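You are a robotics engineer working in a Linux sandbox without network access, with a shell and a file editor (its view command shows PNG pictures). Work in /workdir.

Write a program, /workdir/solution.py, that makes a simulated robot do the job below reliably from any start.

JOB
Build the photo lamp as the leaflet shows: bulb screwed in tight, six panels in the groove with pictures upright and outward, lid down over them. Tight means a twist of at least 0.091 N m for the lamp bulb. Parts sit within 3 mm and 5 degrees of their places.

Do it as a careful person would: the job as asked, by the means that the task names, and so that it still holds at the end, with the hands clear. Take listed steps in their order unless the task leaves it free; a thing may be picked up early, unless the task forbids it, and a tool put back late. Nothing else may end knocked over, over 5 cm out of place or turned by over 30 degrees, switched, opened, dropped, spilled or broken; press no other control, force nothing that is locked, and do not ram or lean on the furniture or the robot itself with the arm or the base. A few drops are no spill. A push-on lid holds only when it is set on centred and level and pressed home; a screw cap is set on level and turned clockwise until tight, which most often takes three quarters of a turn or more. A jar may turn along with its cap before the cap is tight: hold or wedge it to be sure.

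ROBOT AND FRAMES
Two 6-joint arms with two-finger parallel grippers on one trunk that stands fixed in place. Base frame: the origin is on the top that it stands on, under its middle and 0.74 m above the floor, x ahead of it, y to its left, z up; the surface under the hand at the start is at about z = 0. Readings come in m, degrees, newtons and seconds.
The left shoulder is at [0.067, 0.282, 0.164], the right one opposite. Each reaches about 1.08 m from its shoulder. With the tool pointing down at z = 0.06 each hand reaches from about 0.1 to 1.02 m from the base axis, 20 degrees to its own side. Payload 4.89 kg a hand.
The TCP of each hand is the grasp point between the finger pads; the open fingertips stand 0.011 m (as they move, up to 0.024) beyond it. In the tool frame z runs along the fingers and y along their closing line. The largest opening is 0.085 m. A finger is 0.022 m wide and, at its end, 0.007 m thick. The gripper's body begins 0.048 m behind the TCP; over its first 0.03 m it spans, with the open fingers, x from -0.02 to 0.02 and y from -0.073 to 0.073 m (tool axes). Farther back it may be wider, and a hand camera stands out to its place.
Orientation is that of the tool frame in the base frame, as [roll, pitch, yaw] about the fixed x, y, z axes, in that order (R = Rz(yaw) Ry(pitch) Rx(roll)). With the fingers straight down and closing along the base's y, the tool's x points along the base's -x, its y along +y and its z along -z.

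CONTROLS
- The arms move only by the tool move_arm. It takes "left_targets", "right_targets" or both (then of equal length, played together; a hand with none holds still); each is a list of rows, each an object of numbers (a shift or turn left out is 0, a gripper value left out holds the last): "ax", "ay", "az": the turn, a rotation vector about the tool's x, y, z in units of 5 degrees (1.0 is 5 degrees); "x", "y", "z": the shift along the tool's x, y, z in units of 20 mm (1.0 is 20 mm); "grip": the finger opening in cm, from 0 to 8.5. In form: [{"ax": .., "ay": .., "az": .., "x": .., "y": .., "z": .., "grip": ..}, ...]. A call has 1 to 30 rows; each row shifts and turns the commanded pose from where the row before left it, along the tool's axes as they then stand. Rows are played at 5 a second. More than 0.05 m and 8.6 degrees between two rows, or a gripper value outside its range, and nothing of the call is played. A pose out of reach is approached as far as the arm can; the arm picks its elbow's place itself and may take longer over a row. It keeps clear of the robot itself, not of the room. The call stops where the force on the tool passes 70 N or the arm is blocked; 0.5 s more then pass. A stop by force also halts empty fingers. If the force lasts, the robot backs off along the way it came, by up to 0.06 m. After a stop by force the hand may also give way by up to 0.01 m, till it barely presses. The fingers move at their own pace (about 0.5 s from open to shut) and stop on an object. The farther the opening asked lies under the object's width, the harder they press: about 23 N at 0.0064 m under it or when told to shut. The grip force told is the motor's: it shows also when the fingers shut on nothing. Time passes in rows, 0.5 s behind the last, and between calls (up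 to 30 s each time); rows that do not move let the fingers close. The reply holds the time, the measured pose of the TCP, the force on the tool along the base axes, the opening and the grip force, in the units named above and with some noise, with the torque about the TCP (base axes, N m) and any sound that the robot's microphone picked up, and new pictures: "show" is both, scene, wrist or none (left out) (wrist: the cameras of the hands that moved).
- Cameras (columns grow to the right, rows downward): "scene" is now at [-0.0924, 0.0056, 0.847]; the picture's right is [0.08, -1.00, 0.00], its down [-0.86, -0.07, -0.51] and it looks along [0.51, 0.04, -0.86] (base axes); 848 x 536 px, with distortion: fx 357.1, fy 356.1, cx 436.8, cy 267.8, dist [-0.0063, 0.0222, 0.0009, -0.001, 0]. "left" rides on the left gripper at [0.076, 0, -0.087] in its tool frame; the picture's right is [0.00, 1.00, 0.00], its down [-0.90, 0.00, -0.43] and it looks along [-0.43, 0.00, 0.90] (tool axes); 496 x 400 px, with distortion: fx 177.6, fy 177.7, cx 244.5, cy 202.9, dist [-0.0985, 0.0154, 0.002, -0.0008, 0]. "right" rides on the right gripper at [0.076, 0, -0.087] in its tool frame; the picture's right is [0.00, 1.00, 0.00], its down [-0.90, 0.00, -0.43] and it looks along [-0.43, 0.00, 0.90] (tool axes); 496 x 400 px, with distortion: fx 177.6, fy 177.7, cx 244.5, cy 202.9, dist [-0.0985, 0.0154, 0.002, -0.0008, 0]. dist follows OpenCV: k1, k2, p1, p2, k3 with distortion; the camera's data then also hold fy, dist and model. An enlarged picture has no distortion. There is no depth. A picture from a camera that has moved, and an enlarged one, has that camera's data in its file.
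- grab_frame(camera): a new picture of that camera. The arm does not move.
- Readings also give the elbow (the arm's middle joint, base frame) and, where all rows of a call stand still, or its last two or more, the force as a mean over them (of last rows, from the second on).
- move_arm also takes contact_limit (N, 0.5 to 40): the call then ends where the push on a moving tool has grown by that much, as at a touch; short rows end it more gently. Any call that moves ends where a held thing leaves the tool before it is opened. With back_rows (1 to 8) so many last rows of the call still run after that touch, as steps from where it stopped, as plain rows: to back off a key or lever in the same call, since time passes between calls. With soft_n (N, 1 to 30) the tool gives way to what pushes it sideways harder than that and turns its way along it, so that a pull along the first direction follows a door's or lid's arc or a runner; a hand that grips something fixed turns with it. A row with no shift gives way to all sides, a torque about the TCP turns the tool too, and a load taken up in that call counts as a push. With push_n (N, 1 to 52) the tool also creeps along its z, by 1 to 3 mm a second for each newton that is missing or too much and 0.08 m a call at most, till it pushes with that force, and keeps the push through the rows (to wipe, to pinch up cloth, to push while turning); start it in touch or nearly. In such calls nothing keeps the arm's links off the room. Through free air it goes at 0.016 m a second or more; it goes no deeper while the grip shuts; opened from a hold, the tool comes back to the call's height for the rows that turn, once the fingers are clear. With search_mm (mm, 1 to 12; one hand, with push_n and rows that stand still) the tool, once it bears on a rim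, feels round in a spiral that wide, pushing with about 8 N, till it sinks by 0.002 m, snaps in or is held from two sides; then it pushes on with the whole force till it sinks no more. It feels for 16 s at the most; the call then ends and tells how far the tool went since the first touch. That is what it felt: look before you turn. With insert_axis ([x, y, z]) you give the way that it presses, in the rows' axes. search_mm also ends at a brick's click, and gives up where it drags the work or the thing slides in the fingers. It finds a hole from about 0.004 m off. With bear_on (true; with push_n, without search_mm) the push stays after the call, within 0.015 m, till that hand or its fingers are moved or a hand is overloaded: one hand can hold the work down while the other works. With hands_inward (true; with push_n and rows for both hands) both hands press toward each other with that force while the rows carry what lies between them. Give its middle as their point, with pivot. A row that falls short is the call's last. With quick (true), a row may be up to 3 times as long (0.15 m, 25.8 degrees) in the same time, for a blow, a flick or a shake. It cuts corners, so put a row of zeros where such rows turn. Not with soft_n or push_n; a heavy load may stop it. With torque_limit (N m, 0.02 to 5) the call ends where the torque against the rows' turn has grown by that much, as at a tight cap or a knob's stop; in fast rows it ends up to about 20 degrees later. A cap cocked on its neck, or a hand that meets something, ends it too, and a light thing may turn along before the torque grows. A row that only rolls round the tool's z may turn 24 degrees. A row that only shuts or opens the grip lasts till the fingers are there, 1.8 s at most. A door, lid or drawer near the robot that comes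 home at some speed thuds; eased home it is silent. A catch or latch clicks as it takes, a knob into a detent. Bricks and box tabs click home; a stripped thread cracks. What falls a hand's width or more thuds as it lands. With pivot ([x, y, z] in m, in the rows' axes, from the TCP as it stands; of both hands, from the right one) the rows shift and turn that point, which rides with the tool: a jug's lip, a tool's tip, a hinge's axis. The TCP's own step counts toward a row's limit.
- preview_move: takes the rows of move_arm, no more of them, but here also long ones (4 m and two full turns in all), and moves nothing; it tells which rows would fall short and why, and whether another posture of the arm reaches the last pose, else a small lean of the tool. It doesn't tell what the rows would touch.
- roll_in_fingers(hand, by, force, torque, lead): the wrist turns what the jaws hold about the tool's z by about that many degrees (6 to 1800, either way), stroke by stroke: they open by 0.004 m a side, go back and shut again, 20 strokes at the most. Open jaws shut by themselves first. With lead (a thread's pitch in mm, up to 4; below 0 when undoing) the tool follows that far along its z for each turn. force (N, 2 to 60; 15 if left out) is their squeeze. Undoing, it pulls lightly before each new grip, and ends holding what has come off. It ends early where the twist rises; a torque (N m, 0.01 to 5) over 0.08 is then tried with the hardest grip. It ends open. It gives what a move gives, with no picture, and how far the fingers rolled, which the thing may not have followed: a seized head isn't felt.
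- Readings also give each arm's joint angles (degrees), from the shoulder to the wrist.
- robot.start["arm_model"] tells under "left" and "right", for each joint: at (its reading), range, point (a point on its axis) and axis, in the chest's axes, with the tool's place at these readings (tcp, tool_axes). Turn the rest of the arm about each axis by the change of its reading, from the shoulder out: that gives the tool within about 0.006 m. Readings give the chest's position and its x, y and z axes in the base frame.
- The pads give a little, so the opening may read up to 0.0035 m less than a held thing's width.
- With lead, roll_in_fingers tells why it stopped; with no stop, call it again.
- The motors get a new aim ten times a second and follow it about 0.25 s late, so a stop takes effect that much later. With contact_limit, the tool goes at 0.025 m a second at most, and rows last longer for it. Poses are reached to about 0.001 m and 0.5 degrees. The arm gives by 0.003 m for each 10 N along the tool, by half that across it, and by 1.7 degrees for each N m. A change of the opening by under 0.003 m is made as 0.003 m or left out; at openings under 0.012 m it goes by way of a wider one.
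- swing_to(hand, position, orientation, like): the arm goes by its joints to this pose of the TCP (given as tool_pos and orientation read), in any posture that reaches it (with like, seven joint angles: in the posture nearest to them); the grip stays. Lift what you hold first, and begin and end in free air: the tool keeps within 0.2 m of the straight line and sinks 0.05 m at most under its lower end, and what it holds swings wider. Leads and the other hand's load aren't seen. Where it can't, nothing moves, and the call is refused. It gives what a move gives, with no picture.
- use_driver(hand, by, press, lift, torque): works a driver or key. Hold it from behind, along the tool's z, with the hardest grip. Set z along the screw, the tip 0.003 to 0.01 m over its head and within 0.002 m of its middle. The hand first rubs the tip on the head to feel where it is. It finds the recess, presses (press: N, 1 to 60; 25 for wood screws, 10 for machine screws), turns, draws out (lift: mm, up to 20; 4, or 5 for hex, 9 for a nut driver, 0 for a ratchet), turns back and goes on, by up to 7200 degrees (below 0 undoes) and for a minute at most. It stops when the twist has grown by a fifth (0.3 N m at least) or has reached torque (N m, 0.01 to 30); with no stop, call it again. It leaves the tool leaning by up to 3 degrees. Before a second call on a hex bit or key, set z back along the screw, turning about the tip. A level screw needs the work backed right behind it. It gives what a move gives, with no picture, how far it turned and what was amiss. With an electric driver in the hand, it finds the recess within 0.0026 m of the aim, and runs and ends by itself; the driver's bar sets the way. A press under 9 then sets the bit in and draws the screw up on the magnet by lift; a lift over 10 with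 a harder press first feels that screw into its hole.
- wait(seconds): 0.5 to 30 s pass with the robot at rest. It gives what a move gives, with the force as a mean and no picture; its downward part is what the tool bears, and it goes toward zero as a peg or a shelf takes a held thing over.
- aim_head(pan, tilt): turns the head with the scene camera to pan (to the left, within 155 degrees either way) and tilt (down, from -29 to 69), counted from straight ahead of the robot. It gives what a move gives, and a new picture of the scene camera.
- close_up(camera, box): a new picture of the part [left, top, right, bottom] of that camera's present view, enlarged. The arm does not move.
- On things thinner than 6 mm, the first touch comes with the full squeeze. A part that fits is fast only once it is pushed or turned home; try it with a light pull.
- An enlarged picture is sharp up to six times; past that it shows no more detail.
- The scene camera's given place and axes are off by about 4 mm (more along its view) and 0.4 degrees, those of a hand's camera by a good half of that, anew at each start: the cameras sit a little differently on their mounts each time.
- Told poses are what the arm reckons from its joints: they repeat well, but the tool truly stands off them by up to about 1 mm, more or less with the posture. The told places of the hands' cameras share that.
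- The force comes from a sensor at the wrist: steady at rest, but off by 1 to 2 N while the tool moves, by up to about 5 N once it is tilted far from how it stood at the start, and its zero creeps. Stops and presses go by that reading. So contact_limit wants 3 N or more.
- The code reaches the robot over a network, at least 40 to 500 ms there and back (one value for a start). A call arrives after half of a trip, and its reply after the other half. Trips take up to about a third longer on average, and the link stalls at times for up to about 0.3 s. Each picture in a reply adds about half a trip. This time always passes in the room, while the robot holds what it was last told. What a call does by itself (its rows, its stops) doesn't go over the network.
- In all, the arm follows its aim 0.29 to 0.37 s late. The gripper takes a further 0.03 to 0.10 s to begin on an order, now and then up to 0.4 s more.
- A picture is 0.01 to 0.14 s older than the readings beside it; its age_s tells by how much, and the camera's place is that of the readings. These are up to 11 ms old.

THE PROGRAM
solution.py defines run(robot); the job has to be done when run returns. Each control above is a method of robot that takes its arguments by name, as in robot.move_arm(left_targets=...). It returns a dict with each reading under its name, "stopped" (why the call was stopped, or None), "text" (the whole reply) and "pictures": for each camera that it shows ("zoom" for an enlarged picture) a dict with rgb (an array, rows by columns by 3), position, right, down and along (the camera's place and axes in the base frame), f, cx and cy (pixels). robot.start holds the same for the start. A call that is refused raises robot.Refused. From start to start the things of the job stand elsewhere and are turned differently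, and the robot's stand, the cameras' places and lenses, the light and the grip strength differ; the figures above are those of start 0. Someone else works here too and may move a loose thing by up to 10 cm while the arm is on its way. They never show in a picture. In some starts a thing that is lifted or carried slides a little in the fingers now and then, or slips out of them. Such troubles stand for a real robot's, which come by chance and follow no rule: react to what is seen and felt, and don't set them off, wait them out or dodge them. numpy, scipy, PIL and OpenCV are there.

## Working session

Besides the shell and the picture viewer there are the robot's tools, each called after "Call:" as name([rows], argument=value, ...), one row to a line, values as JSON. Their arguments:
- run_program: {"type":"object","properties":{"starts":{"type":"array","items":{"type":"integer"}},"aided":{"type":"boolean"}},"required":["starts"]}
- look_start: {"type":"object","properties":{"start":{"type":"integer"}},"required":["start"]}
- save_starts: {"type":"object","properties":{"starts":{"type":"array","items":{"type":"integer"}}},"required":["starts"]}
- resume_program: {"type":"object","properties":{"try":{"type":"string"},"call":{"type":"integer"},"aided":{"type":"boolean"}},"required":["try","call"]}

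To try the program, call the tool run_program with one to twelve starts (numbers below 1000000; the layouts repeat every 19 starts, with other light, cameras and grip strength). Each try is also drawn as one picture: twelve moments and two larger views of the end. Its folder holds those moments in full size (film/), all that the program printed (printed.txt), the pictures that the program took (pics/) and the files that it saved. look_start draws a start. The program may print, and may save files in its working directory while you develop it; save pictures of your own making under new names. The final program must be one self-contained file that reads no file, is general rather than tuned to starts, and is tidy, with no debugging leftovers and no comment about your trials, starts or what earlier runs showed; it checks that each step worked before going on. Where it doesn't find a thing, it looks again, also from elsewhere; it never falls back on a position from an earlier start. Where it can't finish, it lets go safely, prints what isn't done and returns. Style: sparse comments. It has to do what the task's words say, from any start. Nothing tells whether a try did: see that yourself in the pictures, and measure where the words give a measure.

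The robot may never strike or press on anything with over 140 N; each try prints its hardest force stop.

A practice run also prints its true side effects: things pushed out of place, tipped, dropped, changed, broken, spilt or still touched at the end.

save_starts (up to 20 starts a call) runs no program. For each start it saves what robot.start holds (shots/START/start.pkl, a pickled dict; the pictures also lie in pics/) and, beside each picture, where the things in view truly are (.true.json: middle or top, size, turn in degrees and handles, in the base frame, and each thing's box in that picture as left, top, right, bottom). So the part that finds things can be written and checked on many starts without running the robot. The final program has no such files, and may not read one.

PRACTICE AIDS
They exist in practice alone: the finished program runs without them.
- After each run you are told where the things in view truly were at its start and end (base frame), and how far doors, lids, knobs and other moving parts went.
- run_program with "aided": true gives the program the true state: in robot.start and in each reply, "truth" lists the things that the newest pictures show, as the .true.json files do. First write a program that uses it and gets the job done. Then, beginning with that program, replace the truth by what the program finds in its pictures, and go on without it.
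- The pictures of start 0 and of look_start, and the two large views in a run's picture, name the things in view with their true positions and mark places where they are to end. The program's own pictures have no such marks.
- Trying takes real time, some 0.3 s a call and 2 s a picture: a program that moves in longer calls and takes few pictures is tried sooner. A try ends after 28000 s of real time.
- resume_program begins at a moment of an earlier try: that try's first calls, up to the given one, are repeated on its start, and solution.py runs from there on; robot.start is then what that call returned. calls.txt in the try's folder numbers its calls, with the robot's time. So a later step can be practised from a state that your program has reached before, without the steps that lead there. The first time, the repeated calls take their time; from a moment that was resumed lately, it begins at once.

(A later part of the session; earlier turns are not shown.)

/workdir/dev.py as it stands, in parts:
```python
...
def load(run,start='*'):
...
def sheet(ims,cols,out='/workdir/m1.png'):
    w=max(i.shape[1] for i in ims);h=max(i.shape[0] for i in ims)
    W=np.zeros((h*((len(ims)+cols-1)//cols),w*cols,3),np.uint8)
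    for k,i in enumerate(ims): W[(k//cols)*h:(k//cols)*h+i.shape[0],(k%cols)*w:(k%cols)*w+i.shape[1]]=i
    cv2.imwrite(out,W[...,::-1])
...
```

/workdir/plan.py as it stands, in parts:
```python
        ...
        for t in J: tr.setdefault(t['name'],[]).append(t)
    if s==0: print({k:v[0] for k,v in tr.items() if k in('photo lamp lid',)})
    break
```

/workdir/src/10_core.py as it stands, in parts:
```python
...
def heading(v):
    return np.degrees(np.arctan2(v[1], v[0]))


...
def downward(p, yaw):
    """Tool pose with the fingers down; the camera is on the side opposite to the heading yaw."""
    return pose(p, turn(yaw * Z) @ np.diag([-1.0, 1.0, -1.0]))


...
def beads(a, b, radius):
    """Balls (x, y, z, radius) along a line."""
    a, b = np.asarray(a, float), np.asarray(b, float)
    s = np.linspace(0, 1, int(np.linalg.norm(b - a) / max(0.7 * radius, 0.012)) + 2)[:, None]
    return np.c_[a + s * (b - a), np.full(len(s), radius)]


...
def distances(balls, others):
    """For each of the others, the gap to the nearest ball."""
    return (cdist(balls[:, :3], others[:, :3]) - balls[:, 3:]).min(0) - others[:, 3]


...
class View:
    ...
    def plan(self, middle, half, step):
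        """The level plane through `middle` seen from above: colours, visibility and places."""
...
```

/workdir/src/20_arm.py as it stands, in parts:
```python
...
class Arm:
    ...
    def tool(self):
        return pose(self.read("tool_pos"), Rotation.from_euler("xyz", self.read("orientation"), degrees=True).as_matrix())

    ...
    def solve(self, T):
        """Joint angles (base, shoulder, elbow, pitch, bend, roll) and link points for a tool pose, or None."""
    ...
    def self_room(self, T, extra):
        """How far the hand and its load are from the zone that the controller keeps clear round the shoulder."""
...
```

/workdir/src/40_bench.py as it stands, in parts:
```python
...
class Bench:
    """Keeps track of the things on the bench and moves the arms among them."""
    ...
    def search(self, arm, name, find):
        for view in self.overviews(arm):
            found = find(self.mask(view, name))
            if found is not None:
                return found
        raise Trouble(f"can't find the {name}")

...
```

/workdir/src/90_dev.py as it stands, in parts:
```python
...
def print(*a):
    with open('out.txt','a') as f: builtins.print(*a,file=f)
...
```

```bash
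cd /workdir; grep -E "^==|lamp lid|lamp bulb|lid board|lamp base|leaflet" truth.txt | cut -c1-100 | sed 's/\[0.15, 0.13, 0.0[34]4*\]//; s/\[0.026, 0.026, 0.066\]//; s/\[0.23, 0.15, 0.023\]//; s/\[0.42, 0.193, 0.265\]//; s/photo lamp //; s/^\(== *[0-9]*\).*/\1/' | tr '\n' ' ' | sed 's/==/\n==/g; s/  */ /g'; echo; ls shots/1 shots/1/pics; cat runs/021_start1/out.txt | grep -E "bulb" | head
```

```text
== 0 base [0.227, 0.008, 0.02] -19.0 0 [0.0, 0.04] lid [0.153, -0.249, 0.026] -4.0 0 [0.009, 0.043] lamp bulb [0.142, -0.13, 0.043] -89.0 0 [0.01, 0.076] leaflet [0.489, -0.004, 0.133] -83.0 0 [0.0, 0.265] lid board [0.188, -0.224, 0.012] -89.0 0 [0.0, 0.023] 
== 1 base [0.271, -0.186, 0.02] 146.0 0 [0.0, 0.04] lid [0.229, -0.521, 0.026] -73.0 0 [0.009, 0.043] leaflet [0.495, -0.088, 0.133] -92.0 0 [0.0, 0.265] lid board [0.222, -0.423, 0.012] -92.0 0 [0.0, 0.023] 
== 2 base [0.29, -0.136, 0.02] 83.0 0 [0.0, 0.04] lid [0.232, -0.482, 0.026] 81.0 0 [0.009, 0.043] leaflet [0.526, -0.219, 0.133] -93.0 0 [0.0, 0.265] 
== 3 base [0.299, -0.077, 0.02] -79.0 0 [0.0, 0.04] lid [0.322, -0.426, 0.026] 25.0 0 [0.009, 0.043] lamp bulb [0.34, -0.248, 0.022] -125.0 90 [0.006, 0.037] leaflet [0.559, -0.203, 0.133] -90.0 0 [0.0, 0.265] lid board [0.3, -0.325, 0.012] -93.0 0 [0.0, 0.023] 
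== 4 base [0.282, -0.043, 0.02] 9.0 0 [0.0, 0.04] lid [0.333, -0.374, 0.025] 34.0 7 [0.0, 0.05] lamp bulb [0.29, -0.232, 0.022] 12.0 90 [0.009, 0.035] leaflet [0.554, -0.107, 0.133] -93.0 0 [0.0, 0.265] lid board [0.293, -0.279, 0.012] -87.0 0 [0.0, 0.023] 
== 5 base [0.284, -0.032, 0.02] -21.0 0 [0.0, 0.04] lid [0.283, -0.308, 0.026] -21.0 0 [0.009, 0.043] lamp bulb [0.222, -0.172, 0.022] -7.0 90 [0.009, 0.035] leaflet [0.508, -0.052, 0.133] -87.0 0 [0.0, 0.265] lid board [0.24, -0.27, 0.012] -90.0 0 [0.0, 0.023] 
== 6 base [0.29, -0.003, 0.02] -88.0 0 [0.0, 0.04] lid [0.243, -0.31, 0.024] -123.0 7 [-0.004, 0.052] lamp bulb [0.284, -0.19, 0.022] -113.0 90 [0.006, 0.037] leaflet [0.578, -0.023, 0.133] -96.0 0 [0.0, 0.265] lid board [0.314, -0.233, 0.012] -96.0 0 [0.0, 0.023] 
== 7 base [0.302, -0.086, 0.02] -134.0 0 [0.0, 0.04] lid [0.324, -0.369, 0.026] 85.0 0 [0.009, 0.043] lamp bulb [0.342, -0.225, 0.022] 140.0 90 [0.009, 0.035] leaflet [0.539, -0.033, 0.133] -88.0 0 [0.0, 0.265] lid board [0.284, -0.314, 0.012] -99.0 0 [0.0, 0.023] 
== 8 base [0.339, -0.134, 0.02] -7.0 0 [0.0, 0.04] lid [0.298, -0.474, 0.026] -52.0 0 [0.009, 0.043] lamp bulb [0.278, -0.333, 0.022] -129.0 90 [0.009, 0.035] leaflet [0.571, -0.18, 0.133] -97.0 0 [0.0, 0.265] lid board [0.308, -0.407, 0.012] -70.0 0 [0.0, 0.023] 
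== 9 base [0.269, -0.092, 0.02] 41.0 0 [0.0, 0.04] lid [0.243, -0.397, 0.026] 151.0 0 [0.009, 0.043] lamp bulb [0.328, -0.255, 0.022] -88.0 90 [0.006, 0.037] leaflet [0.56, -0.178, 0.133] -86.0 0 [0.0, 0.265] lid board [0.286, -0.334, 0.012] -89.0 0 [0.0, 0.023] 
== 10 base [0.253, -0.086, 0.02] 94.0 0 [0.0, 0.04] lid [0.254, -0.414, 0.026] 17.0 0 [0.009, 0.043] lamp bulb [0.26, -0.219, 0.022] -38.0 90 [0.009, 0.035] leaflet [0.506, 0.011, 0.133] -89.0 0 [0.0, 0.265] lid board [0.246, -0.314, 0.012] -89.0 0 [0.0, 0.023] 
== 11 base [0.325, -0.096, 0.02] 172.0 0 [0.0, 0.04] lid [0.254, -0.403, 0.026] -97.0 0 [0.009, 0.043] lamp bulb [0.332, -0.225, 0.022] -108.0 90 [0.006, 0.037] leaflet [0.579, -0.135, 0.133] -101.0 0 [0.0, 0.265] lid board [0.281, -0.311, 0.012] -91.0 0 [0.0, 0.023] 
== 12 base [0.318, -0.009, 0.02] -17.0 0 [0.0, 0.04] lid [0.345, -0.327, 0.024] 83.0 5 [-0.003, 0.05] lamp bulb [0.297, -0.212, 0.022] -64.0 90 [0.009, 0.035] leaflet [0.551, -0.058, 0.133] -91.0 0 [0.0, 0.265] 
== 13 base [0.326, -0.046, 0.02] 3.0 0 [0.0, 0.04] lid [0.305, -0.343, 0.026] -162.0 0 [0.009, 0.043] lamp bulb [0.276, -0.243, 0.022] -65.0 90 [0.009, 0.035] leaflet [0.583, 0.005, 0.133] -88.0 0 [0.0, 0.265] lid board [0.28, -0.278, 0.012] -77.0 0 [0.0, 0.023] 
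== 14 base [0.254, -0.124, 0.02] 167.0 0 [0.0, 0.04] lid [0.246, -0.471, 0.026] -22.0 0 [0.009, 0.043] lamp bulb [0.271, -0.266, 0.022] 129.0 91 [0.005, 0.038] leaflet [0.521, -0.166, 0.133] -97.0 0 [0.0, 0.265] 
== 15 base [0.274, -0.098, 0.02] -81.0 0 [0.0, 0.04] lid [0.308, -0.405, 0.026] 175.0 0 [0.009, 0.043] lamp bulb [0.309, -0.262, 0.022] -117.0 90 [0.009, 0.035] leaflet [0.576, -0.033, 0.133] -77.0 0 [0.0, 0.265] 
== 16 base [0.258, 0.019, 0.02] 165.0 0 [0.0, 0.04] lid [0.285, -0.257, 0.026] 98.0 0 [0.009, 0.043] lamp bulb [0.262, -0.123, 0.022] -91.0 90 [0.006, 0.037] leaflet [0.514, 0.02, 0.133] -85.0 0 [0.0, 0.265] 
== 17 base [0.285, -0.041, 0.02] 108.0 0 [0.0, 0.04] lid [0.22, -0.346, 0.026] -23.0 0 [0.009, 0.043] lamp bulb [0.296, -0.221, 0.022] -82.0 90 [0.009, 0.035] leaflet [0.508, -0.108, 0.133] -85.0 0 [0.0, 0.265] lid board [0.259, -0.267, 0.012] -89.0 0 [0.0, 0.023] 
== 18 base [0.327, -0.053, 0.02] -177.0 0 [0.0, 0.04] lid [0.229, -0.353, 0.025] -112.0 7 [-0.004, 0.054] lamp bulb [0.325, -0.185, 0.022] 174.0 90 [0.006, 0.037] leaflet [0.545, -0.046, 0.133] -87.0 0 [0.0, 0.265] 
shots/1:
pics
start.pkl

shots/1/pics:
000_left.json
000_left.png
000_left.true.json
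000_right.json
000_right.png
000_right.true.json
000_scene.json
000_scene.png
000_scene.true.json
bulb guesses [(0.7, array([ 0.1775, -0.3289,  0.0093])), (0.09, array([ 0.2392, -0.1118,  0.0101])), (0.06, array([ 0.2723, -0.1064,  0.0101]))]
bulb guesses [(0.72, array([ 0.1819, -0.3296,  0.019 ])), (0.72, array([ 0.1809, -0.3279,  0.0098])), (0.33, array([0.0483, 0.3317, 0.0196])), (0.27, array([ 0.2845, -0.3381,  0.0106])), (0.23, array([ 0.2769, -0.2692,  0.0239]))]
bulb guesses [(0.76, array([ 0.1735, -0.32  ,  0.0106])), (0.52, array([ 0.0868, -0.1272,  0.0106])), (0.5, array([ 0.1044, -0.1463,  0.0107])), (0.46, array([ 0.1098, -0.1528,  0.0106])), (0.02, array([ 0.2509, -0.1387,  0.0101]))]
bulb near [ 0.081  -0.1326  0.0498] 0.04235221500790332 [ 0.0987 -0.1468  0.01  ] [-0.0001 -0.0019  1.    ]
bulb guesses [(0.76, array([ 0.1854, -0.3154,  0.0203])), (0.17, array([ 0.3461, -0.0324,  0.01  ])), (0.13, array([ 0.2845, -0.0974,  0.01  ])), (0.12, array([ 0.249 , -0.0948,  0.01  ])), (0.01, array([ 0.2889, -0.2632,  0.0102]))]
bulb guesses [(0.69, array([ 0.1865, -0.3133,  0.0157])), (0.57, array([0.0948, 0.3672, 0.0294])), (0.46, array([0.0695, 0.4038, 0.0283])), (0.39, array([ 0.1271, -0.4682,  0.0102])), (0.13, array([ 0.3599, -0.1203,  0.0237]))]
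FAIL run fit_the_bulb pick_bulb locate_bulb <run_path>.Trouble: can't find the bulb
```

```bash
cd /workdir; tail -12 runs/021_start8/out.txt | cut -c1-420; tail -5 runs/021_start8/calls.txt | cut -c1-300; python - <<'P'
import pickle
d=pickle.load(open('runs/020_start6/prev.pkl','rb'))
print(len(d),type(d[0]));print(d[0]);
import collections,re
c=collections.Counter(re.sub(r'[-\d.]+','#',x[-1])[:260] for x in d)
for k,v in c.most_common(12): print(v,repr(k))
P
```

```text
  look 10 right
bulb near [ 0.2792 -0.3379  0.0085] 0.8425124959508443 [ 0.2578 -0.3069  0.0221] [ 0.6267 -0.7789  0.0238]
  #28 go r t 52.0 [0.2717, -0.3243, 0.1364] err [-0.5  0.5 -0.2] [-0.1 -0.1 -0.1] F [0.2, -0.5, 0.5] T 0.03 w 0.0851 0.0  
  look 11 right
bulb fit [ 0.0008 -0.     -0.0002 -0.2864 -0.3396] 0.8387096774193549 [ 0.2783 -0.3324  0.0221] [ 0.6305 -0.7756  0.0297]
  #30 go r t 53.1 [0.2714, -0.3241, 0.0902] err [-0.6  0.6 -0.6] [ 0.  -0.  -0.3] F [0.4, -0.8, 1.6] T 0.03 w 0.0851 0.1  
  look 12 right
bulb fit [ 0.0005 -0.0001  0.0002  0.0397 -0.2858] 0.8145161290322581 [ 0.2784 -0.3326  0.0216] [ 0.6298 -0.776   0.0347]
  #32 go r t 54.2 [0.2717, -0.3242, 0.0702] err [-0.4  0.6 -0.2] [-0.1  0.1 -0.3] F [-0.3, -0.1, 0.4] T 0.02 w 0.0381 0.0  
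FAIL run fit_the_bulb pick_bulb feel follow follow <run_path>.Trouble: the right arm fell short of its aim
  look 13 left
  look 14 right
31 53.2 s close_up
32 54.2 s move_arm
33 56.3 s move_arm
34 56.3 s grab_frame
35 56.4 s grab_frame
3 <class 'list'>
[(array([[-0.83369507, -0.2706844 , -0.48133407,  0.33906134],
       [-0.23441957,  0.96266814, -0.1353422 , -0.24668211],
       [ 0.5       ,  0.        , -0.8660254 ,  0.15401442],
       [ 0.        ,  0.        ,  0.        ,  1.        ]]), 6, 'every row is in reach'), (array([[ 0.45031626,  0.89286912,  0.        ,  0.32577703],
       [ 0.89286912, -0.45031626,  0.        , -0.53320721],
       [ 0.        ,  0.        , -1.        ,  0.15404143],
       [ 0.        ,  0.        ,  0.        ,  1.        ]]), 9, 'every row is in reach'), (array([[-0.64822753, -0.66312499, -0.37425434,  0.14982799],
       [-0.57428309,  0.74850868, -0.3315625 , -0.21468779],
       [ 0.5       ,  0.        , -0.8660254 ,  0.14002222],
       [ 0.        ,  0.        ,  0.        ,  1.        ]]), 8, 'every row is in reach'), (array([[ 0.65081701,  0.75051192, -0.1147566 ,  0.27611023],
       [ 0.73910996, -0.66085691, -0.13032503, -0.20577663],
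       [-0.17364818,  0.        , -0.98480775,  0.09611664],
       [ 0.        ,  0.        ,  0.        ,  1.        ]]), 10, 'every row is in reach'), (array([[-0.37791403,  0.89976366,  0.21818877,  0.34417044],
       [ 0.77921819,  0.43637753, -0.44988183, -0.3711024 ],
       [-0.5       ,  0.        , -0.8660254 ,  0.12716007],
       [ 0.        ,  0.        ,  0.        ,  1.        ]]), 7, 'every row is in reach'), (array([[ 0.75988839, -0.63609483,  0.13398883,  0.26263201],
       [-0.62643112, -0.77161089, -0.11045671, -0.38104439],
       [ 0.17364818,  0.        , -0.98480775,  0.09657523],
       [ 0.        ,  0.        ,  0.        ,  1.        ]]), 11, 'every row is in reach'), (array([[ 0.23099045, -0.97295602,  0.        ,  0.26956491],
       [-0.97295602, -0.23099045,  0.        , -0.50799233],
       [ 0.        ,  0.        , -1.        ,  0.17154951],
       [ 0.        ,  0.        ,  0.        ,  1.        ]]), 9, 'every row is in reach'), (array([[-0.48400759,  0.85714805, -0.17616436,  0.17744867],
       [ 0.80545569,  0.51507012,  0.2931619 , -0.11175788],
       [ 0.34202014,  0.        , -0.93969262,  0.03995657],
       [ 0.        ,  0.        ,  0.        ,  1.        ]]), 10, 'every row is in reach'), (array([[ 0.94705534,  0.32107037,  0.        ,  0.22808145],
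       [ 0.32107037, -0.94705534,  0.        , -0.15183786],
       [ 0.        ,  0.        , -1.        ,  0.06920918],
       [ 0.        ,  0.        ,  0.        ,  1.        ]]), 13, 'every row is in reach'), (array([[-0.65177624,  0.74965312, -0.11492574,  0.28127877],
       [ 0.73826421,  0.66183094,  0.1301759 , -0.45024228],
       [ 0.17364818,  0.        , -0.98480775,  0.19015923],
       [ 0.        ,  0.        ,  0.        ,  1.        ]]), 7, 'every row is in reach'), (array([[-0.91650762,  0.3659202 ,  0.16160502,  0.14531887],
       [ 0.36036105,  0.93064623, -0.06354138, -0.23544592],
       [-0.17364818,  0.        , -0.98480775,  0.18761627],
       [ 0.        ,  0.        ,  0.        ,  1.        ]]), 8, 'every row is in reach'), (array([[-0.98467863,  0.01619297,  0.17362541,  0.34774648],
       [ 0.01594697,  0.99986889, -0.00281188, -0.31997743],
       [-0.17364818,  0.        , -0.98480775,  0.1588139 ],
       [ 0.        ,  0.        ,  0.        ,  1.        ]]), 6, 'every row is in reach'), (array([[-0.22715023, -0.97034399, -0.08267592,  0.30858857],
       [-0.91182509,  0.24172822, -0.33187719, -0.34267208],
       [ 0.34202014,  0.        , -0.93969262,  0.15486221],
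       [ 0.        ,  0.        ,  0.        ,  1.        ]]), 7, 'every row is in reach'), (array([[ 0.83491371, -0.26562907, -0.48203765,  0.12352951],
       [-0.23004152, -0.96407531,  0.13281453, -0.11817995],
       [-0.5       ,  0.        , -0.8660254 ,  0.19680316],
       [ 0.        ,  0.        ,  0.        ,  1.        ]]), 12, 'every row is in reach'), (array([[ 0.32023287, -0.94733886,  0.        ,  0.31736972],
       [-0.94733886, -0.32023287,  0.        , -0.31000604],
       [ 0.        ,  0.        , -1.        ,  0.0695034 ],
       [ 0.        ,  0.        ,  0.        ,  1.        ]]), 9, 'every row is in reach'), (array([[ 0.78594414, -0.41998699, -0.45376506,  0.18387127],
       [-0.3637194 , -0.90753012,  0.2099935 , -0.2805328 ],
       [-0.5       ,  0.        , -0.8660254 ,  0.10526798],
       [ 0.        ,  0.        ,  0.        ,  1.        ]]), 11, 'every row is in reach'), (array([[ 0.85230752,  0.17728282, -0.49207997,  0.12972257],
       [ 0.15353142, -0.98415995, -0.08864141, -0.1839969 ],
       [-0.5       ,  0.        , -0.8660254 ,  0.13444345],
       [ 0.        ,  0.        ,  0.        ,  1.        ]]), 13, 'every row is in reach'), (array([[ 0.84799394, -0.4308652 , -0.30864455,  0.12383802],
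       [-0.40488085, -0.9024163 ,  0.14736458, -0.1710245 ],
       [-0.34202014,  0.        , -0.93969262,  0.11716898],
       [ 0.        ,  0.        ,  0.        ,  1.        ]]), 11, 'every row is in reach'), (array([[-0.55849227,  0.82950972,  0.        ,  0.1358598 ],
       [ 0.82950972,  0.55849227,  0.        , -0.12934136],
       [ 0.        ,  0.        , -1.        ,  0.0413373 ],
       [ 0.        ,  0.        ,  0.        ,  1.        ]]), 10, 'every row is in reach'), (array([[ 0.05148495,  0.99863251, -0.00907819,  0.3518549 ],
       [ 0.98346104, -0.05227919, -0.17341072, -0.26888408],
       [-0.17364818,  0.        , -0.98480775,  0.07400698],
       [ 0.        ,  0.        ,  0.        ,  1.        ]]), 8, 'every row is in reach'), (array([[-0.20656242,  0.97113814, -0.11925887,  0.3331484 ],
       [ 0.8410303 ,  0.23851774,  0.48556907, -0.43706529],
       [ 0.5       ,  0.        , -0.8660254 ,  0.0511743 ],
       [ 0.        ,  0.        ,  0.        ,  1.        ]]), 8, 'every row is in reach'), (array([[-0.22465199,  0.97100242, -0.08176664,  0.25298172],
       [ 0.91244381,  0.23906966,  0.33210239, -0.14514461],
       [ 0.34202014,  0.        , -0.93969262,  0.12528091],
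       [ 0.        ,  0.        ,  0.        ,  1.        ]]), 8, 'every row is in reach'), (array([[ 0.90880085, -0.25429895, -0.33077646,  0.21909512],
       [-0.23896285, -0.96712566,  0.08697536, -0.14093951],
       [-0.34202014,  0.        , -0.93969262,  0.1365061 ],
       [ 0.        ,  0.        ,  0.        ,  1.        ]]), 12, 'every row is in reach'), (array([[ 0.6012777 ,  0.79197511,  0.10602148,  0.25262676],
       [ 0.77994323, -0.61055337,  0.13752503, -0.2530379 ],
       [ 0.17364818,  0.        , -0.98480775,  0.17420951],
       [ 0.        ,  0.        ,  0.        ,  1.        ]]), 10, 'every row is in reach'), (array([[-0.28867369, -0.95607353, -0.05090096,  0.13887121],
       [-0.94154863,  0.29312694, -0.16602043, -0.22369271],
       [ 0.17364818,  0.        , -0.98480775,  0.07655435],
       [ 0.        ,  0.        ,  0.        ,  1.        ]]), 9, 'every row is in reach'), (array([[ 0.91686648,  0.36499207, -0.1616683 ,  0.34651234],
       [ 0.35944702, -0.93101063, -0.06338021, -0.48659145],
       [-0.17364818,  0.        , -0.98480775,  0.17701231],
       [ 0.        ,  0.        ,  0.        ,  1.        ]]), 11, 'every row is in reach'), (array([[ 0.15828064, -0.98699966, -0.02790915,  0.22314577],
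       [-0.97200491, -0.16072237,  0.17139069, -0.30557523],
       [-0.17364818,  0.        , -0.98480775,  0.19599859],
       [ 0.        ,  0.        ,  0.        ,  1.        ]]), 8, "right hand would fall short: row 8 (row 8: the arm would meet the robot's body; short by 0.018 m and 0.0 degrees; no clear posture reaches the last pose from here; it does with the tool turned by [-15.0, -2.0, 0.0] degrees about the base axes)"), (array([[-0.46358035, -0.86984116, -0.16872945,  0.16385097],
       [-0.81738332,  0.4933319 , -0.2975032 , -0.10995094],
       [ 0.34202014,  0.        , -0.93969262,  0.16809702],
       [ 0.        ,  0.        ,  0.        ,  1.        ]]), 9, 'every row is in reach'), (array([[-0.4814131 , -0.87649383,  0.        ,  0.32656834],
       [-0.87649383,  0.4814131 ,  0.        , -0.42642663],
       [ 0.        ,  0.        , -1.        ,  0.05401191],
       [ 0.        ,  0.        ,  0.        ,  1.        ]]), 8, 'every row is in reach'), (array([[-0.97415121, -0.14671324, -0.17176914,  0.25880062],
       [-0.14448434,  0.98917907, -0.02547649, -0.45293511],
       [ 0.17364818,  0.        , -0.98480775,  0.11942378],
       [ 0.        ,  0.        ,  0.        ,  1.        ]]), 7, 'every row is in reach'), (array([[ 0.14182928, -0.98989113,  0.        ,  0.35566625],
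       [-0.98989113, -0.14182928,  0.        , -0.2643022 ],
       [ 0.        ,  0.        , -1.        ,  0.03108951],
       [ 0.        ,  0.        ,  0.        ,  1.        ]]), 8, 'every row is in reach'), (array([[ 0.3768255 ,  0.92389808,  0.0664445 ,  0.35478377],
       [ 0.909862  , -0.38263864,  0.16043322, -0.25506499],
       [ 0.17364818,  0.        , -0.98480775,  0.08434588],
       [ 0.        ,  0.        ,  0.        ,  1.        ]]), 9, 'every row is in reach'), (array([[ 0.91362273, -0.23391521, -0.33253148,  0.16682578],
       [-0.21980839, -0.972257  ,  0.08000371, -0.26115605],
       [-0.34202014,  0.        , -0.93969262,  0.13238066],
       [ 0.        ,  0.        ,  0.        ,  1.        ]]), 12, 'every row is in reach'), (array([[ 0.41485586,  0.8972709 , -0.15099518,  0.13734366],
       [ 0.84315885, -0.44148038, -0.30688472, -0.30001359],
       [-0.34202014,  0.        , -0.93969262,  0.15649657],
       [ 0.        ,  0.        ,  0.        ,  1.        ]]), 9, "right hand would fall short: row 9 (row 9: the arm would meet the robot's body; short by 0.011 m and 0.0 degrees; no clear posture reaches the last pose from here; it does with the tool turned by [-6.0, -13.0, 5.0] degrees about the base axes)"), (array([[-0.77849846,  0.61245165,  0.13727028,  0.13509492],
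       [ 0.60314713,  0.79050805, -0.10635111, -0.18705957],
       [-0.17364818,  0.        , -0.98480775,  0.04492054],
       [ 0.        ,  0.        ,  0.        ,  1.        ]]), 9, 'every row is in reach'), (array([[ 0.08646706, -0.99500315, -0.04992178,  0.32964543],
       [-0.861698  , -0.09984357,  0.49750157, -0.31384983],
       [-0.5       ,  0.        , -0.8660254 ,  0.18514573],
       [ 0.        ,  0.        ,  0.        ,  1.        ]]), 9, 'every row is in reach'), (array([[ 0.5882753 , -0.73387753, -0.3396409 ,  0.15057672],
       [-0.63555659, -0.6792818 ,  0.36693877, -0.51321855],
       [-0.5       ,  0.        , -0.8660254 ,  0.04195546],
       [ 0.        ,  0.        ,  0.        ,  1.        ]]), 15, 'every row is in reach'), (array([[-0.45406208, -0.88736547, -0.0800634 ,  0.2721768 ],
       [-0.8738844 ,  0.46106672, -0.1540894 , -0.30171415],
       [ 0.17364818,  0.        , -0.98480775,  0.05780238],
       [ 0.        ,  0.        ,  0.        ,  1.        ]]), 7, 'every row is in reach'), (array([[ 0.24290781, -0.96910334,  0.0428312 ,  0.29061117],
       [-0.95438048, -0.24665506, -0.16828303, -0.31982234],
       [ 0.17364818,  0.        , -0.98480775,  0.11626988],
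       [ 0.        ,  0.        ,  0.        ,  1.        ]]), 9, 'every row is in reach'), (array([[ 0.3097139 , -0.94926021, -0.05461092,  0.35728688],
       [-0.93483881, -0.31449174,  0.16483731, -0.45852834],
       [-0.17364818,  0.        , -0.98480775,  0.19371325],
       [ 0.        ,  0.        ,  0.        ,  1.        ]]), 9, 'every row is in reach'), (array([[-0.55292433, -0.82750789,  0.09749548,  0.23550252],
       [-0.81493619,  0.56145408,  0.14369524, -0.14323297],
       [-0.17364818,  0.        , -0.98480775,  0.13248431],
       [ 0.        ,  0.        ,  0.        ,  1.        ]]), 8, 'every row is in reach'), (array([[-0.39581031,  0.88944492,  0.22852119,  0.1356649 ],
       [ 0.77028189,  0.45704238, -0.44472246, -0.1325059 ],
       [-0.5       ,  0.        , -0.8660254 ,  0.09490851],
       [ 0.        ,  0.        ,  0.        ,  1.        ]]), 10, 'every row is in reach'), (array([[-0.60941886,  0.76118909,  0.22181033,  0.19734881],
       [ 0.71528377,  0.64853001, -0.260342  , -0.15168041],
       [-0.34202014,  0.        , -0.93969262,  0.06830584],
       [ 0.        ,  0.        ,  0.        ,  1.        ]]), 9, 'every row is in reach'), (array([[ 9.84805995e-01,  1.88929054e-03, -1.73647868e-01,
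         2.49938396e-01],
       [ 1.86058797e-03, -9.99998215e-01, -3.28071859e-04,
        -4.93693167e-01],
       [-1.73648178e-01,  0.00000000e+00, -9.84807753e-01,
         9.91811261e-02],
       [ 0.00000000e+00,  0.00000000e+00,  0.00000000e+00,
         1.00000000e+00]]), 13, 'every row is in reach'), (array([[-0.72921357,  0.63071707, -0.26541203,  0.30423654],
       [ 0.59268018,  0.77601287,  0.21571794, -0.26465761],
       [ 0.34202014,  0.        , -0.93969262,  0.04595368],
       [ 0.        ,  0.        ,  0.        ,  1.        ]]), 7, 'every row is in reach'), (array([[-0.87389582,  0.46104439, -0.15409141,  0.13769784],
       [ 0.45404009,  0.88737707,  0.08005952, -0.31191652],
       [ 0.17364818,  0.        , -0.98480775,  0.10285173],
       [ 0.        ,  0.        ,  0.        ,  1.        ]]), 7, "right hand would fall short: row 6, 7 (row 6: the arm would meet the robot's body; short by 0.025 m and 0.0 degrees; no clear posture reaches the last pose from here)"), (array([[ 0.43163947, -0.88825994,  0.15710392,  0.12965237],
       [-0.83469131, -0.45934113, -0.30380279, -0.19425659],
       [ 0.34202014,  0.        , -0.93969262,  0.1267344 ],
< truncated lines 164-1396 >
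       [ 0.89373872,  0.44858789,  0.        , -0.37276186],
       [ 0.        ,  0.        , -1.        ,  0.1383876 ],
       [ 0.        ,  0.        ,  0.        ,  1.        ]]), 7, "right hand would fall short: row 7 (row 7: the arm would meet the robot's body; short by 0.019 m and 0.0 degrees; no clear posture reaches the last pose from here; it does with the tool turned by [-7.0, 13.0, 0.0] degrees about the base axes)"), (array([[ 0.38206958, -0.91361075, -0.13906195,  0.31980643],
       [-0.85851328, -0.40658995,  0.31247328, -0.3820147 ],
       [-0.34202014,  0.        , -0.93969262,  0.13008067],
       [ 0.        ,  0.        ,  0.        ,  1.        ]]), 9, 'every row is in reach'), (array([[ 0.98219693,  0.07276786,  0.17318782,  0.35716501],
       [ 0.07166236, -0.9973489 ,  0.01263601, -0.51778682],
       [ 0.17364818,  0.        , -0.98480775,  0.13152525],
       [ 0.        ,  0.        ,  0.        ,  1.        ]]), 12, 'every row is in reach'), (array([[ 0.28904008, -0.957317  ,  0.        ,  0.27362225],
       [-0.957317  , -0.28904008,  0.        , -0.52505333],
       [ 0.        ,  0.        , -1.        ,  0.10395522],
       [ 0.        ,  0.        ,  0.        ,  1.        ]]), 9, 'every row is in reach'), (array([[ 0.92325547,  0.18622062, -0.33603751,  0.22812937],
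       [ 0.17499015, -0.98250795, -0.0636912 , -0.53362989],
       [-0.34202014,  0.        , -0.93969262,  0.0919917 ],
       [ 0.        ,  0.        ,  0.        ,  1.        ]]), 12, 'every row is in reach'), (array([[-0.92428445,  0.34516225, -0.16297629,  0.25202016],
       [ 0.33991846,  0.93854303,  0.0599368 , -0.34927068],
       [ 0.17364818,  0.        , -0.98480775,  0.14938776],
       [ 0.        ,  0.        ,  0.        ,  1.        ]]), 5, 'every row is in reach'), (array([[-0.29515193,  0.95545033,  0.        ,  0.13193883],
       [ 0.95545033,  0.29515193,  0.        , -0.19415778],
       [ 0.        ,  0.        , -1.        ,  0.05995375],
       [ 0.        ,  0.        ,  0.        ,  1.        ]]), 9, 'every row is in reach'), (array([[ 0.889328  , -0.45726985,  0.        ,  0.17341118],
       [-0.45726985, -0.889328  ,  0.        , -0.28945087],
       [ 0.        ,  0.        , -1.        ,  0.10169196],
       [ 0.        ,  0.        ,  0.        ,  1.        ]]), 11, "right hand would fall short: row 11 (row 11: the arm would meet the robot's body; short by 0.02 m and 0.0 degrees; no clear posture reaches the last pose from here; it does with the tool turned by [-14.0, -5.0, 0.0] degrees about the base axes)"), (array([[ 0.00802359,  0.99996781,  0.        ,  0.34406266],
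       [ 0.99996781, -0.00802359,  0.        , -0.27952583],
       [ 0.        ,  0.        , -1.        ,  0.07419697],
       [ 0.        ,  0.        ,  0.        ,  1.        ]]), 8, 'every row is in reach'), (array([[-0.22782355, -0.97370243,  0.        ,  0.22696181],
       [-0.97370243,  0.22782355,  0.        , -0.18855264],
       [ 0.        ,  0.        , -1.        ,  0.0357838 ],
       [ 0.        ,  0.        ,  0.        ,  1.        ]]), 9, 'every row is in reach'), (array([[ 0.38728844,  0.91942603, -0.0682894 ,  0.19591055],
       [ 0.90545788, -0.39326298, -0.15965665, -0.36929918],
       [-0.17364818,  0.        , -0.98480775,  0.19992621],
       [ 0.        ,  0.        ,  0.        ,  1.        ]]), 9, "right hand would fall short: row 9 (row 9: the arm would meet the robot's body; short by 0.014 m and 0.0 degrees; no clear posture reaches the last pose from here; it does with the tool turned by [-14.0, -5.0, 2.0] degrees about the base axes)"), (array([[-0.64498238,  0.76419744,  0.        ,  0.15001995],
       [ 0.76419744,  0.64498238,  0.        , -0.26476052],
       [ 0.        ,  0.        , -1.        ,  0.15420865],
       [ 0.        ,  0.        ,  0.        ,  1.        ]]), 7, "right hand would fall short: row 7 (row 7: the arm would meet the robot's body; short by 0.025 m and 0.0 degrees; no clear posture reaches the last pose from here; it does with the tool turned by [-10.0, 11.0, 0.0] degrees about the base axes)"), (array([[-0.86543434,  0.03693959, -0.49965875,  0.17143966],
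       [ 0.03199062,  0.9993175 ,  0.01846979, -0.31581631],
       [ 0.5       ,  0.        , -0.8660254 ,  0.09964715],
       [ 0.        ,  0.        ,  0.        ,  1.        ]]), 7, "right hand would fall short: row 7 (row 7: the arm would meet the robot's body; short by 0.005 m and 0.0 degrees; no clear posture reaches the last pose from here; it does with the tool turned by [-13.0, 0.0, 7.0] degrees about the base axes)"), (array([[ 0.84927819,  0.19570918, -0.49033099,  0.27295486],
       [ 0.16948912, -0.98066198, -0.09785459, -0.50219762],
       [-0.5       ,  0.        , -0.8660254 ,  0.05090786],
       [ 0.        ,  0.        ,  0.        ,  1.        ]]), 12, 'every row is in reach'), (array([[-0.84287819,  0.53810441,  0.        ,  0.26534622],
       [ 0.53810441,  0.84287819,  0.        , -0.16377829],
       [ 0.        ,  0.        , -1.        ,  0.11327124],
       [ 0.        ,  0.        ,  0.        ,  1.        ]]), 8, 'every row is in reach'), (array([[-0.23123718,  0.96369384,  0.13350485,  0.14498673],
       [ 0.83458335,  0.26700969, -0.48184692, -0.38997866],
       [-0.5       ,  0.        , -0.8660254 ,  0.13164447],
       [ 0.        ,  0.        ,  0.        ,  1.        ]]), 8, "right hand would fall short: row 7, 8 (row 7: the arm would meet the robot's body; short by 0.027 m and 0.0 degrees; no clear posture reaches the last pose from here)"), (array([[ 0.78256238,  0.42832406, -0.4518126 ,  0.13480136],
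       [ 0.37093951, -0.9036252 , -0.21416203, -0.48844198],
       [-0.5       ,  0.        , -0.8660254 ,  0.1954971 ],
       [ 0.        ,  0.        ,  0.        ,  1.        ]]), 11, "right hand would fall short: row 11 (row 11: the arm would meet the robot's body; short by 0.034 m and 0.0 degrees; no clear posture reaches the last pose from here)"), (array([[ 0.30878785, -0.93427338,  0.17827875,  0.35679373],
       [-0.80910448, -0.3565575 , -0.46713669, -0.46890636],
       [ 0.5       ,  0.        , -0.8660254 ,  0.1496904 ],
       [ 0.        ,  0.        ,  0.        ,  1.        ]]), 9, 'every row is in reach'), (array([[ 0.82628226, -0.2994609 ,  0.47705429,  0.20106803],
       [-0.25934075, -0.95410857, -0.14973045, -0.12241978],
       [ 0.5       ,  0.        , -0.8660254 ,  0.15544314],
       [ 0.        ,  0.        ,  0.        ,  1.        ]]), 12, 'every row is in reach'), (array([[-0.7922266 ,  0.40394226, -0.45739224,  0.27648896],
       [ 0.34982426,  0.91478448,  0.20197113, -0.2833256 ],
       [ 0.5       ,  0.        , -0.8660254 ,  0.04833259],
       [ 0.        ,  0.        ,  0.        ,  1.        ]]), 7, 'every row is in reach'), (array([[ 0.83136243,  0.55573061,  0.        ,  0.35086733],
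       [ 0.55573061, -0.83136243,  0.        , -0.52679039],
       [ 0.        ,  0.        , -1.        ,  0.19393035],
       [ 0.        ,  0.        ,  0.        ,  1.        ]]), 11, 'every row is in reach'), (array([[-0.53121552,  0.7897764 , -0.30669742,  0.15113748],
       [ 0.68396642,  0.61339485,  0.3948882 , -0.39184707],
       [ 0.5       ,  0.        , -0.8660254 ,  0.08206729],
       [ 0.        ,  0.        ,  0.        ,  1.        ]]), 7, "right hand would fall short: row 5, 6, 7 (row 5: the arm would meet the robot's body; short by 0.011 m and 0.0 degrees; no clear posture reaches the last pose from here)"), (array([[-0.69645553,  0.70701407,  0.1228039 ,  0.32609555],
       [ 0.69627293,  0.70719948, -0.1227717 , -0.45955928],
       [-0.17364818,  0.        , -0.98480775,  0.17812912],
       [ 0.        ,  0.        ,  0.        ,  1.        ]]), 7, 'every row is in reach'), (array([[-0.9543095 , -0.29881998,  0.        ,  0.27694186],
       [-0.29881998,  0.9543095 ,  0.        , -0.21137499],
       [ 0.        ,  0.        , -1.        ,  0.09798004],
       [ 0.        ,  0.        ,  0.        ,  1.        ]]), 7, 'every row is in reach'), (array([[-0.86090965,  0.50875787,  0.        ,  0.2169067 ],
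       [ 0.50875787,  0.86090965,  0.        , -0.31050509],
       [ 0.        ,  0.        , -1.        ,  0.14956634],
       [ 0.        ,  0.        ,  0.        ,  1.        ]]), 6, 'every row is in reach'), (array([[-0.88486952,  0.43893246,  0.15602637,  0.30523599],
       [ 0.43226409,  0.89852006, -0.07621982, -0.40387476],
       [-0.17364818,  0.        , -0.98480775,  0.0887932 ],
       [ 0.        ,  0.        ,  0.        ,  1.        ]]), 7, 'every row is in reach'), (array([[-0.47246972,  0.8813469 ,  0.        ,  0.17468381],
       [ 0.8813469 ,  0.47246972,  0.        , -0.11450569],
       [ 0.        ,  0.        , -1.        ,  0.09803144],
       [ 0.        ,  0.        ,  0.        ,  1.        ]]), 10, 'every row is in reach'), (array([[-0.87567978,  0.48289224,  0.        ,  0.35897172],
       [ 0.48289224,  0.87567978,  0.        , -0.47939692],
       [ 0.        ,  0.        , -1.        ,  0.0385541 ],
       [ 0.        ,  0.        ,  0.        ,  1.        ]]), 9, 'every row is in reach'), (array([[-0.53704245, -0.82059605,  0.19546747,  0.3566338 ],
       [-0.77110805,  0.57150864,  0.28066038, -0.38059687],
       [-0.34202014,  0.        , -0.93969262,  0.09745188],
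       [ 0.        ,  0.        ,  0.        ,  1.        ]]), 7, 'every row is in reach'), (array([[-0.58359416,  0.80549907,  0.1029034 ,  0.27815341],
       [ 0.79326173,  0.59259704, -0.13987345, -0.19359887],
       [-0.17364818,  0.        , -0.98480775,  0.14234512],
       [ 0.        ,  0.        ,  0.        ,  1.        ]]), 7, 'every row is in reach'), (array([[-0.3977027 , -0.88831868, -0.22961376,  0.24976962],
       [-0.76930655,  0.45922752, -0.44415934, -0.40223187],
       [ 0.5       ,  0.        , -0.8660254 ,  0.07823346],
       [ 0.        ,  0.        ,  0.        ,  1.        ]]), 7, 'every row is in reach'), (array([[ 0.65142416, -0.7499686 , -0.11486366,  0.32178274],
       [-0.73857489, -0.66147343,  0.13023068, -0.43996808],
       [-0.17364818,  0.        , -0.98480775,  0.07434211],
       [ 0.        ,  0.        ,  0.        ,  1.        ]]), 10, 'every row is in reach'), (array([[-0.96317488, -0.2084482 , -0.16983372,  0.32571606],
       [-0.2052814 ,  0.97803341, -0.03619665, -0.27376563],
       [ 0.17364818,  0.        , -0.98480775,  0.12123555],
       [ 0.        ,  0.        ,  0.        ,  1.        ]]), 6, 'every row is in reach'), (array([[-0.62919557, -0.77724702,  0.        ,  0.30613137],
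       [-0.77724702,  0.62919557,  0.        , -0.34821137],
       [ 0.        ,  0.        , -1.        ,  0.13646356],
       [ 0.        ,  0.        ,  0.        ,  1.        ]]), 6, 'every row is in reach'), (array([[-0.24576032,  0.96519463, -0.08944944,  0.1694557 ],
       [ 0.90698627,  0.26153267,  0.330116  , -0.28731421],
       [ 0.34202014,  0.        , -0.93969262,  0.19984764],
       [ 0.        ,  0.        ,  0.        ,  1.        ]]), 7, "right hand would fall short: row 6, 7 (row 6: the arm would meet the robot's body; short by 0.019 m and 0.0 degrees; no clear posture reaches the last pose from here; it does with the tool turned by [-29.0, -8.0, 0.0] degrees about the base axes)"), (array([[ 0.04838662, -0.99879224, -0.00853187,  0.19108954],
       [-0.98361834, -0.04913306,  0.17343845, -0.15877942],
       [-0.17364818,  0.        , -0.98480775,  0.10000403],
       [ 0.        ,  0.        ,  0.        ,  1.        ]]), 9, 'every row is in reach'), (array([[ 0.38696587, -0.89461904,  0.22341485,  0.13241636],
       [-0.77476281, -0.44682969, -0.44730952, -0.27053239],
       [ 0.5       ,  0.        , -0.8660254 ,  0.04053281],
       [ 0.        ,  0.        ,  0.        ,  1.        ]]), 10, 'every row is in reach'), (array([[-0.13981776,  0.98987029,  0.02465364,  0.30574616],
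       [ 0.97483194,  0.14197467, -0.17188917, -0.4753757 ],
       [-0.17364818,  0.        , -0.98480775,  0.08576977],
       [ 0.        ,  0.        ,  0.        ,  1.        ]]), 8, 'every row is in reach'), (array([[ 0.3394041 ,  0.93873495, -0.0598461 ,  0.24755903],
       [ 0.92447345, -0.34463995, -0.16300961, -0.41163311],
       [-0.17364818,  0.        , -0.98480775,  0.15075023],
       [ 0.        ,  0.        ,  0.        ,  1.        ]]), 9, 'every row is in reach'), (array([[ 0.90034924, -0.28632803, -0.32770032,  0.13208365],
       [-0.26906034, -0.95813165,  0.09792996, -0.14614421],
       [-0.34202014,  0.        , -0.93969262,  0.05728812],
       [ 0.        ,  0.        ,  0.        ,  1.        ]]), 12, 'every row is in reach'), (array([[ 0.34156842,  0.93159829, -0.12432074,  0.20451394],
       [ 0.87541604, -0.36348952, -0.31862538, -0.42486828],
       [-0.34202014,  0.        , -0.93969262,  0.10331612],
       [ 0.        ,  0.        ,  0.        ,  1.        ]]), 9, "right hand would fall short: row 9 (row 9: the arm would meet the robot's body; short by 0.009 m and 0.0 degrees; no clear posture reaches the last pose from here; it does with the tool turned by [5.0, 13.0, -5.0] degrees about the base axes)"), (array([[-0.14162976, -0.98857661,  0.05154902,  0.31512942],
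       [-0.92895814,  0.15071924,  0.33811311, -0.40708735],
       [-0.34202014,  0.        , -0.93969262,  0.17119954],
       [ 0.        ,  0.        ,  0.        ,  1.        ]]), 8, 'every row is in reach'), (array([[ 0.65215586,  0.71996559, -0.23736532,  0.28953893],
       [ 0.67654635, -0.69400977, -0.24624273, -0.31681598],
       [-0.34202014,  0.        , -0.93969262,  0.12006554],
       [ 0.        ,  0.        ,  0.        ,  1.        ]]), 10, 'every row is in reach'), (array([[-0.77134915,  0.45463611, -0.44533864,  0.27737172],
       [ 0.39372642,  0.89067727,  0.22731806, -0.36521876],
       [ 0.5       ,  0.        , -0.8660254 ,  0.09756875],
       [ 0.        ,  0.        ,  0.        ,  1.        ]]), 6, 'every row is in reach'), (array([[-0.94450038,  0.28316633, -0.1665409 ,  0.21686998],
       [ 0.2788644 ,  0.95907082,  0.04917132, -0.43027872],
       [ 0.17364818,  0.        , -0.98480775,  0.06185016],
       [ 0.        ,  0.        ,  0.        ,  1.        ]]), 7, "right hand would fall short: row 7 (row 7: the arm would meet the robot's body; short by 0.032 m and 0.0 degrees; no clear posture reaches the last pose from here; it does with the tool turned by [-7.0, 13.0, 2.0] degrees about the base axes)")]Traceback (most recent call last):
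  File "<stdin>", line 5, in <module>
    self.update(iterable, **kwds)
    ~~~~~~~~~~~^^^^^^^^^^^^^^^^^^
    _count_elements(self, iterable)
    ~~~~~~~~~~~~~~~^^^^^^^^^^^^^^^^
  File "<stdin>", line 5, in <genexpr>
    return _compile(pattern, flags).sub(repl, string, count)
           ~~~~~~~~~~~~~~~~~~~~~~~~~~~~^^^^^^^^^^^^^^^^^^^^^
TypeError: expected string or bytes-like object, got 'tuple'
```

```bash
cd /workdir; cat > t7.py <<'P'
from dev import *
import re
d=pickle.load(open('runs/020_start6/prev.pkl','rb'))
print([type(x) for x in d][:3])
st=pickle.load(open('shots/6/start.pkl','rb'))
class R: start=st
b=Bench(R);a=b.right
rows=[]
for T,n,txt in d[0]:
    s=a.solve(T)
    if s is None: continue
    ok=txt.startswith('every');m=re.search(r'\(row \d+: ([^;]*)',txt)
    last= bool(re.search(r'\b%d \(row'%n,txt))
    rows.append((a.self_room(T,np.zeros((0,4))),s[0],ok,m.group(1)[:30] if m else '',last,T))
print(len(rows))
print('refused with room>0.004:')
for r in rows:
    if not r[2] and r[0]>0.004: print(round(r[0],3),r[1].round(),r[3],r[4],r[5][:3,3])
print('ok with elbow>156',[(round(r[0],3),int(r[1][2]),int(r[1][3])) for r in rows if r[2] and r[1][2]>156])
print('ok with room<.004',sum(r[2] and r[0]<.004 for r in rows),'of',sum(r[2] for r in rows))
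print([ (j['range']) for j in [st['arm_model']['right']]])
P
python t7.py 2>&1 | cut -c1-900
```

```text
[<class 'list'>, <class 'numpy.ndarray'>, <class 'dict'>]
500
refused with room>0.004:
0.013 [ -42.  -37.  155.  100.   83. -161.] the arm would meet the robot's True [ 0.2477 -0.3717  0.0578]
0.016 [ -59.  -40.  159.  117.   80. -108.] the arm would meet the robot's True [ 0.2897 -0.4656  0.0532]
ok with elbow>156 [(0.025, 158, 110), (0.081, 156, 135), (0.036, 157, 122), (0.056, 156, 140), (0.052, 157, 123), (0.073, 156, 134), (0.058, 157, 126), (0.025, 158, 110), (0.004, 156, 106), (0.066, 158, 135), (0.11, 159, 160), (0.063, 158, 128), (0.111, 156, 156), (0.015, 156, 112), (0.122, 157, 172), (0.024, 157, 116), (0.004, 158, 111), (0.021, 156, 122), (-0.005, 157, 117), (0.024, 157, 107), (0.003, 158, 123), (0.041, 156, 137), (0.115, 157, 150), (0.09, 159, 143), (0.048, 156, 124), (0.002, 158, 124), (0.034, 156, 122)]
ok with room<.004 17 of 405
[[[-170.0, 170.0], [-95.0, 112.0], [0.0, 0.0], [2.0, 164.0], [-66.0, 273.0], [-170.0, 170.0], [-175.0, 175.0]]]
```

```bash
cd /workdir; cat >> t7.py <<'P'
print()
def feats(T):
    s=a.solve(T);p=s[1]
    zone=np.vstack([beads(a.root*[1,1,0],a.root,0.0),beads(a.root,1.15*p[0]-.15*a.root,0.0)])
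    up=beads(p[0],p[1],0.0)
    w=np.vstack([beads(p[3],p[4],0),beads(p[4],p[5],0)])
    return [distances(beads(p[3],p[4],0),zone).min(),distances(beads(p[4],p[5],0),zone).min(),distances(beads(p[4],p[5],0),up).min(),s[0][2]]
T8=downward([.2717,-.3242,.046],heading(np.array([.6298,-.776]))+180)
for y in (0,180):
    T8=downward([.2717,-.3242,.046],heading(np.array([.6298,-.776]))+y);print('start8',a.solve(T8)[0].round(),np.round(feats(T8),3),a.self_room(T8,np.zeros((0,4))))
for r in rows:
    if not r[2] and r[0]>0.0: print('ref',round(r[0],3),np.round(feats(r[5]),3))
F=np.array([feats(r[5]) for r in rows if r[2] and r[0]>.004])
print(np.sort(F,0)[:6].round(3))
P
python t7.py 2>&1 | tail -16| cut -c1-200; grep -h "fall short\|out of reach" -r runs/021_start8/* 2>/dev/null | head -3 | cut -c1-400
```

```text
0.016 [ -59.  -40.  159.  117.   80. -108.] the arm would meet the robot's True [ 0.2897 -0.4656  0.0532]
ok with elbow>156 [(0.025, 158, 110), (0.081, 156, 135), (0.036, 157, 122), (0.056, 156, 140), (0.052, 157, 123), (0.073, 156, 134), (0.058, 157, 126), (0.025, 158, 110), (0.004, 156, 106), (0.066, 15
ok with room<.004 17 of 405
[[[-170.0, 170.0], [-95.0, 112.0], [0.0, 0.0], [2.0, 164.0], [-66.0, 273.0], [-170.0, 170.0], [-175.0, 175.0]]]

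start8 [-11. -31. 159. 128.  90.  40.] [  0.153   0.153   0.141 158.889] 0.02775926826285606
start8 [ -11.  -31.  159.  128.   90. -140.] [  0.153   0.153   0.141 158.889] 0.06243666123073789
ref 0.001 [  0.17    0.17    0.157 156.463]
ref 0.013 [  0.178   0.178   0.164 155.262]
ref 0.016 [  0.15    0.15    0.138 159.383]
[[  0.148   0.148   0.137 118.175]
 [  0.15    0.15    0.138 122.452]
 [  0.153   0.153   0.141 123.479]
 [  0.154   0.154   0.142 124.565]
 [  0.156   0.156   0.144 125.079]
 [  0.159   0.159   0.146 125.152]]
            if "out of reach" in self.readings["text"] and gap(self.tool, self.aim)[0] > 0.004:
        raise Trouble("the bulb is out of reach")
    raise Trouble("the lid is out of reach")
```

```bash
cd /workdir; ls runs/021_start2 runs/021_start2/film | head -30; grep -i "bulb" runs/021_start2/out.txt | cut -c1-250 | head -6; cat runs/021_start2/printed.txt | head -5 | cut -c1-300; grep -l "lamp bulb" shots/2/pics/*.true.json
```

```text
runs/021_start2:
calls.txt
film
film.png
out.txt
pics
printed.txt
solution.py
state22.pkl
views.pkl

runs/021_start2/film:
00_0s.png
01_6s.png
02_16s.png
03_24s.png
04_34s.png
05_43s.png
06_57s.png
07_64s.png
08_69s.png
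09_74s.png
10_82s.png
11_85s.png
bulb guesses [(0.87, array([ 0.1992, -0.3646,  0.0149])), (0.14, array([ 0.3068, -0.0402,  0.0225])), (0.12, array([ 0.3808, -0.3041,  0.0102])), (0.09, array([ 0.3857, -0.1625,  0.0101])), (0.08, array([ 0.4008, -0.2692,  0.0228]))]
bulb guesses [(0.87, array([ 0.1985, -0.3718,  0.0129])), (0.35, array([0.0463, 0.3316, 0.0191])), (0.19, array([ 0.3793, -0.2737,  0.0098]))]
bulb guesses [(0.85, array([ 0.1416, -0.3087,  0.0078])), (0.48, array([ 0.1072, -0.149 ,  0.0104])), (0.43, array([ 0.1148, -0.1595,  0.0107])), (0.43, array([ 0.0098, -0.0892,  0.0221])), (0.05, array([ 0.2702, -0.0863,  0.01  ]))]
bulb near [ 0.1031 -0.1509  0.0501] 0.07589475390211217 [ 0.1167 -0.2033  0.0222] [ 0.1231  0.9924 -0.0002]
bulb guesses [(0.87, array([ 0.1981, -0.3661,  0.0165])), (0.25, array([ 0.2936, -0.0346,  0.0102])), (0.16, array([ 0.2572, -0.0337,  0.0099])), (0.05, array([ 0.27  , -0.2373,  0.0102]))]
bulb guesses [(0.88, array([ 0.2002, -0.3701,  0.0115])), (0.55, array([0.0939, 0.3655, 0.03  ])), (0.52, array([0.0747, 0.3976, 0.028 ])), (0.13, array([ 0.3664, -0.2784,  0.0102])), (0.06, array([ 0.3899, -0.1934,  0.0221]))]
```

```bash
cd /workdir; cat > t8.py <<'P'
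from dev import *
ims=[]
for s in (1,2,5):
    V=load(21,s)
    for v in V:
        if v.hand=='right' and abs(v.tool[2,3]-.35)<.01 and v.dist is not None and v.state['base'] is not None:
            c={1:(.2,-.42),2:(.22,-.42),5:(.24,-.25)}[s]
            rgb,seen,P=v.plan(np.array([*c,.015]),[.16,.16],.0007)
            ims.append(np.clip(rgb,0,255).astype(np.uint8)[::-1]);break
sheet(ims,3)
P
python t8.py && echo ok
```

```text
ok
```

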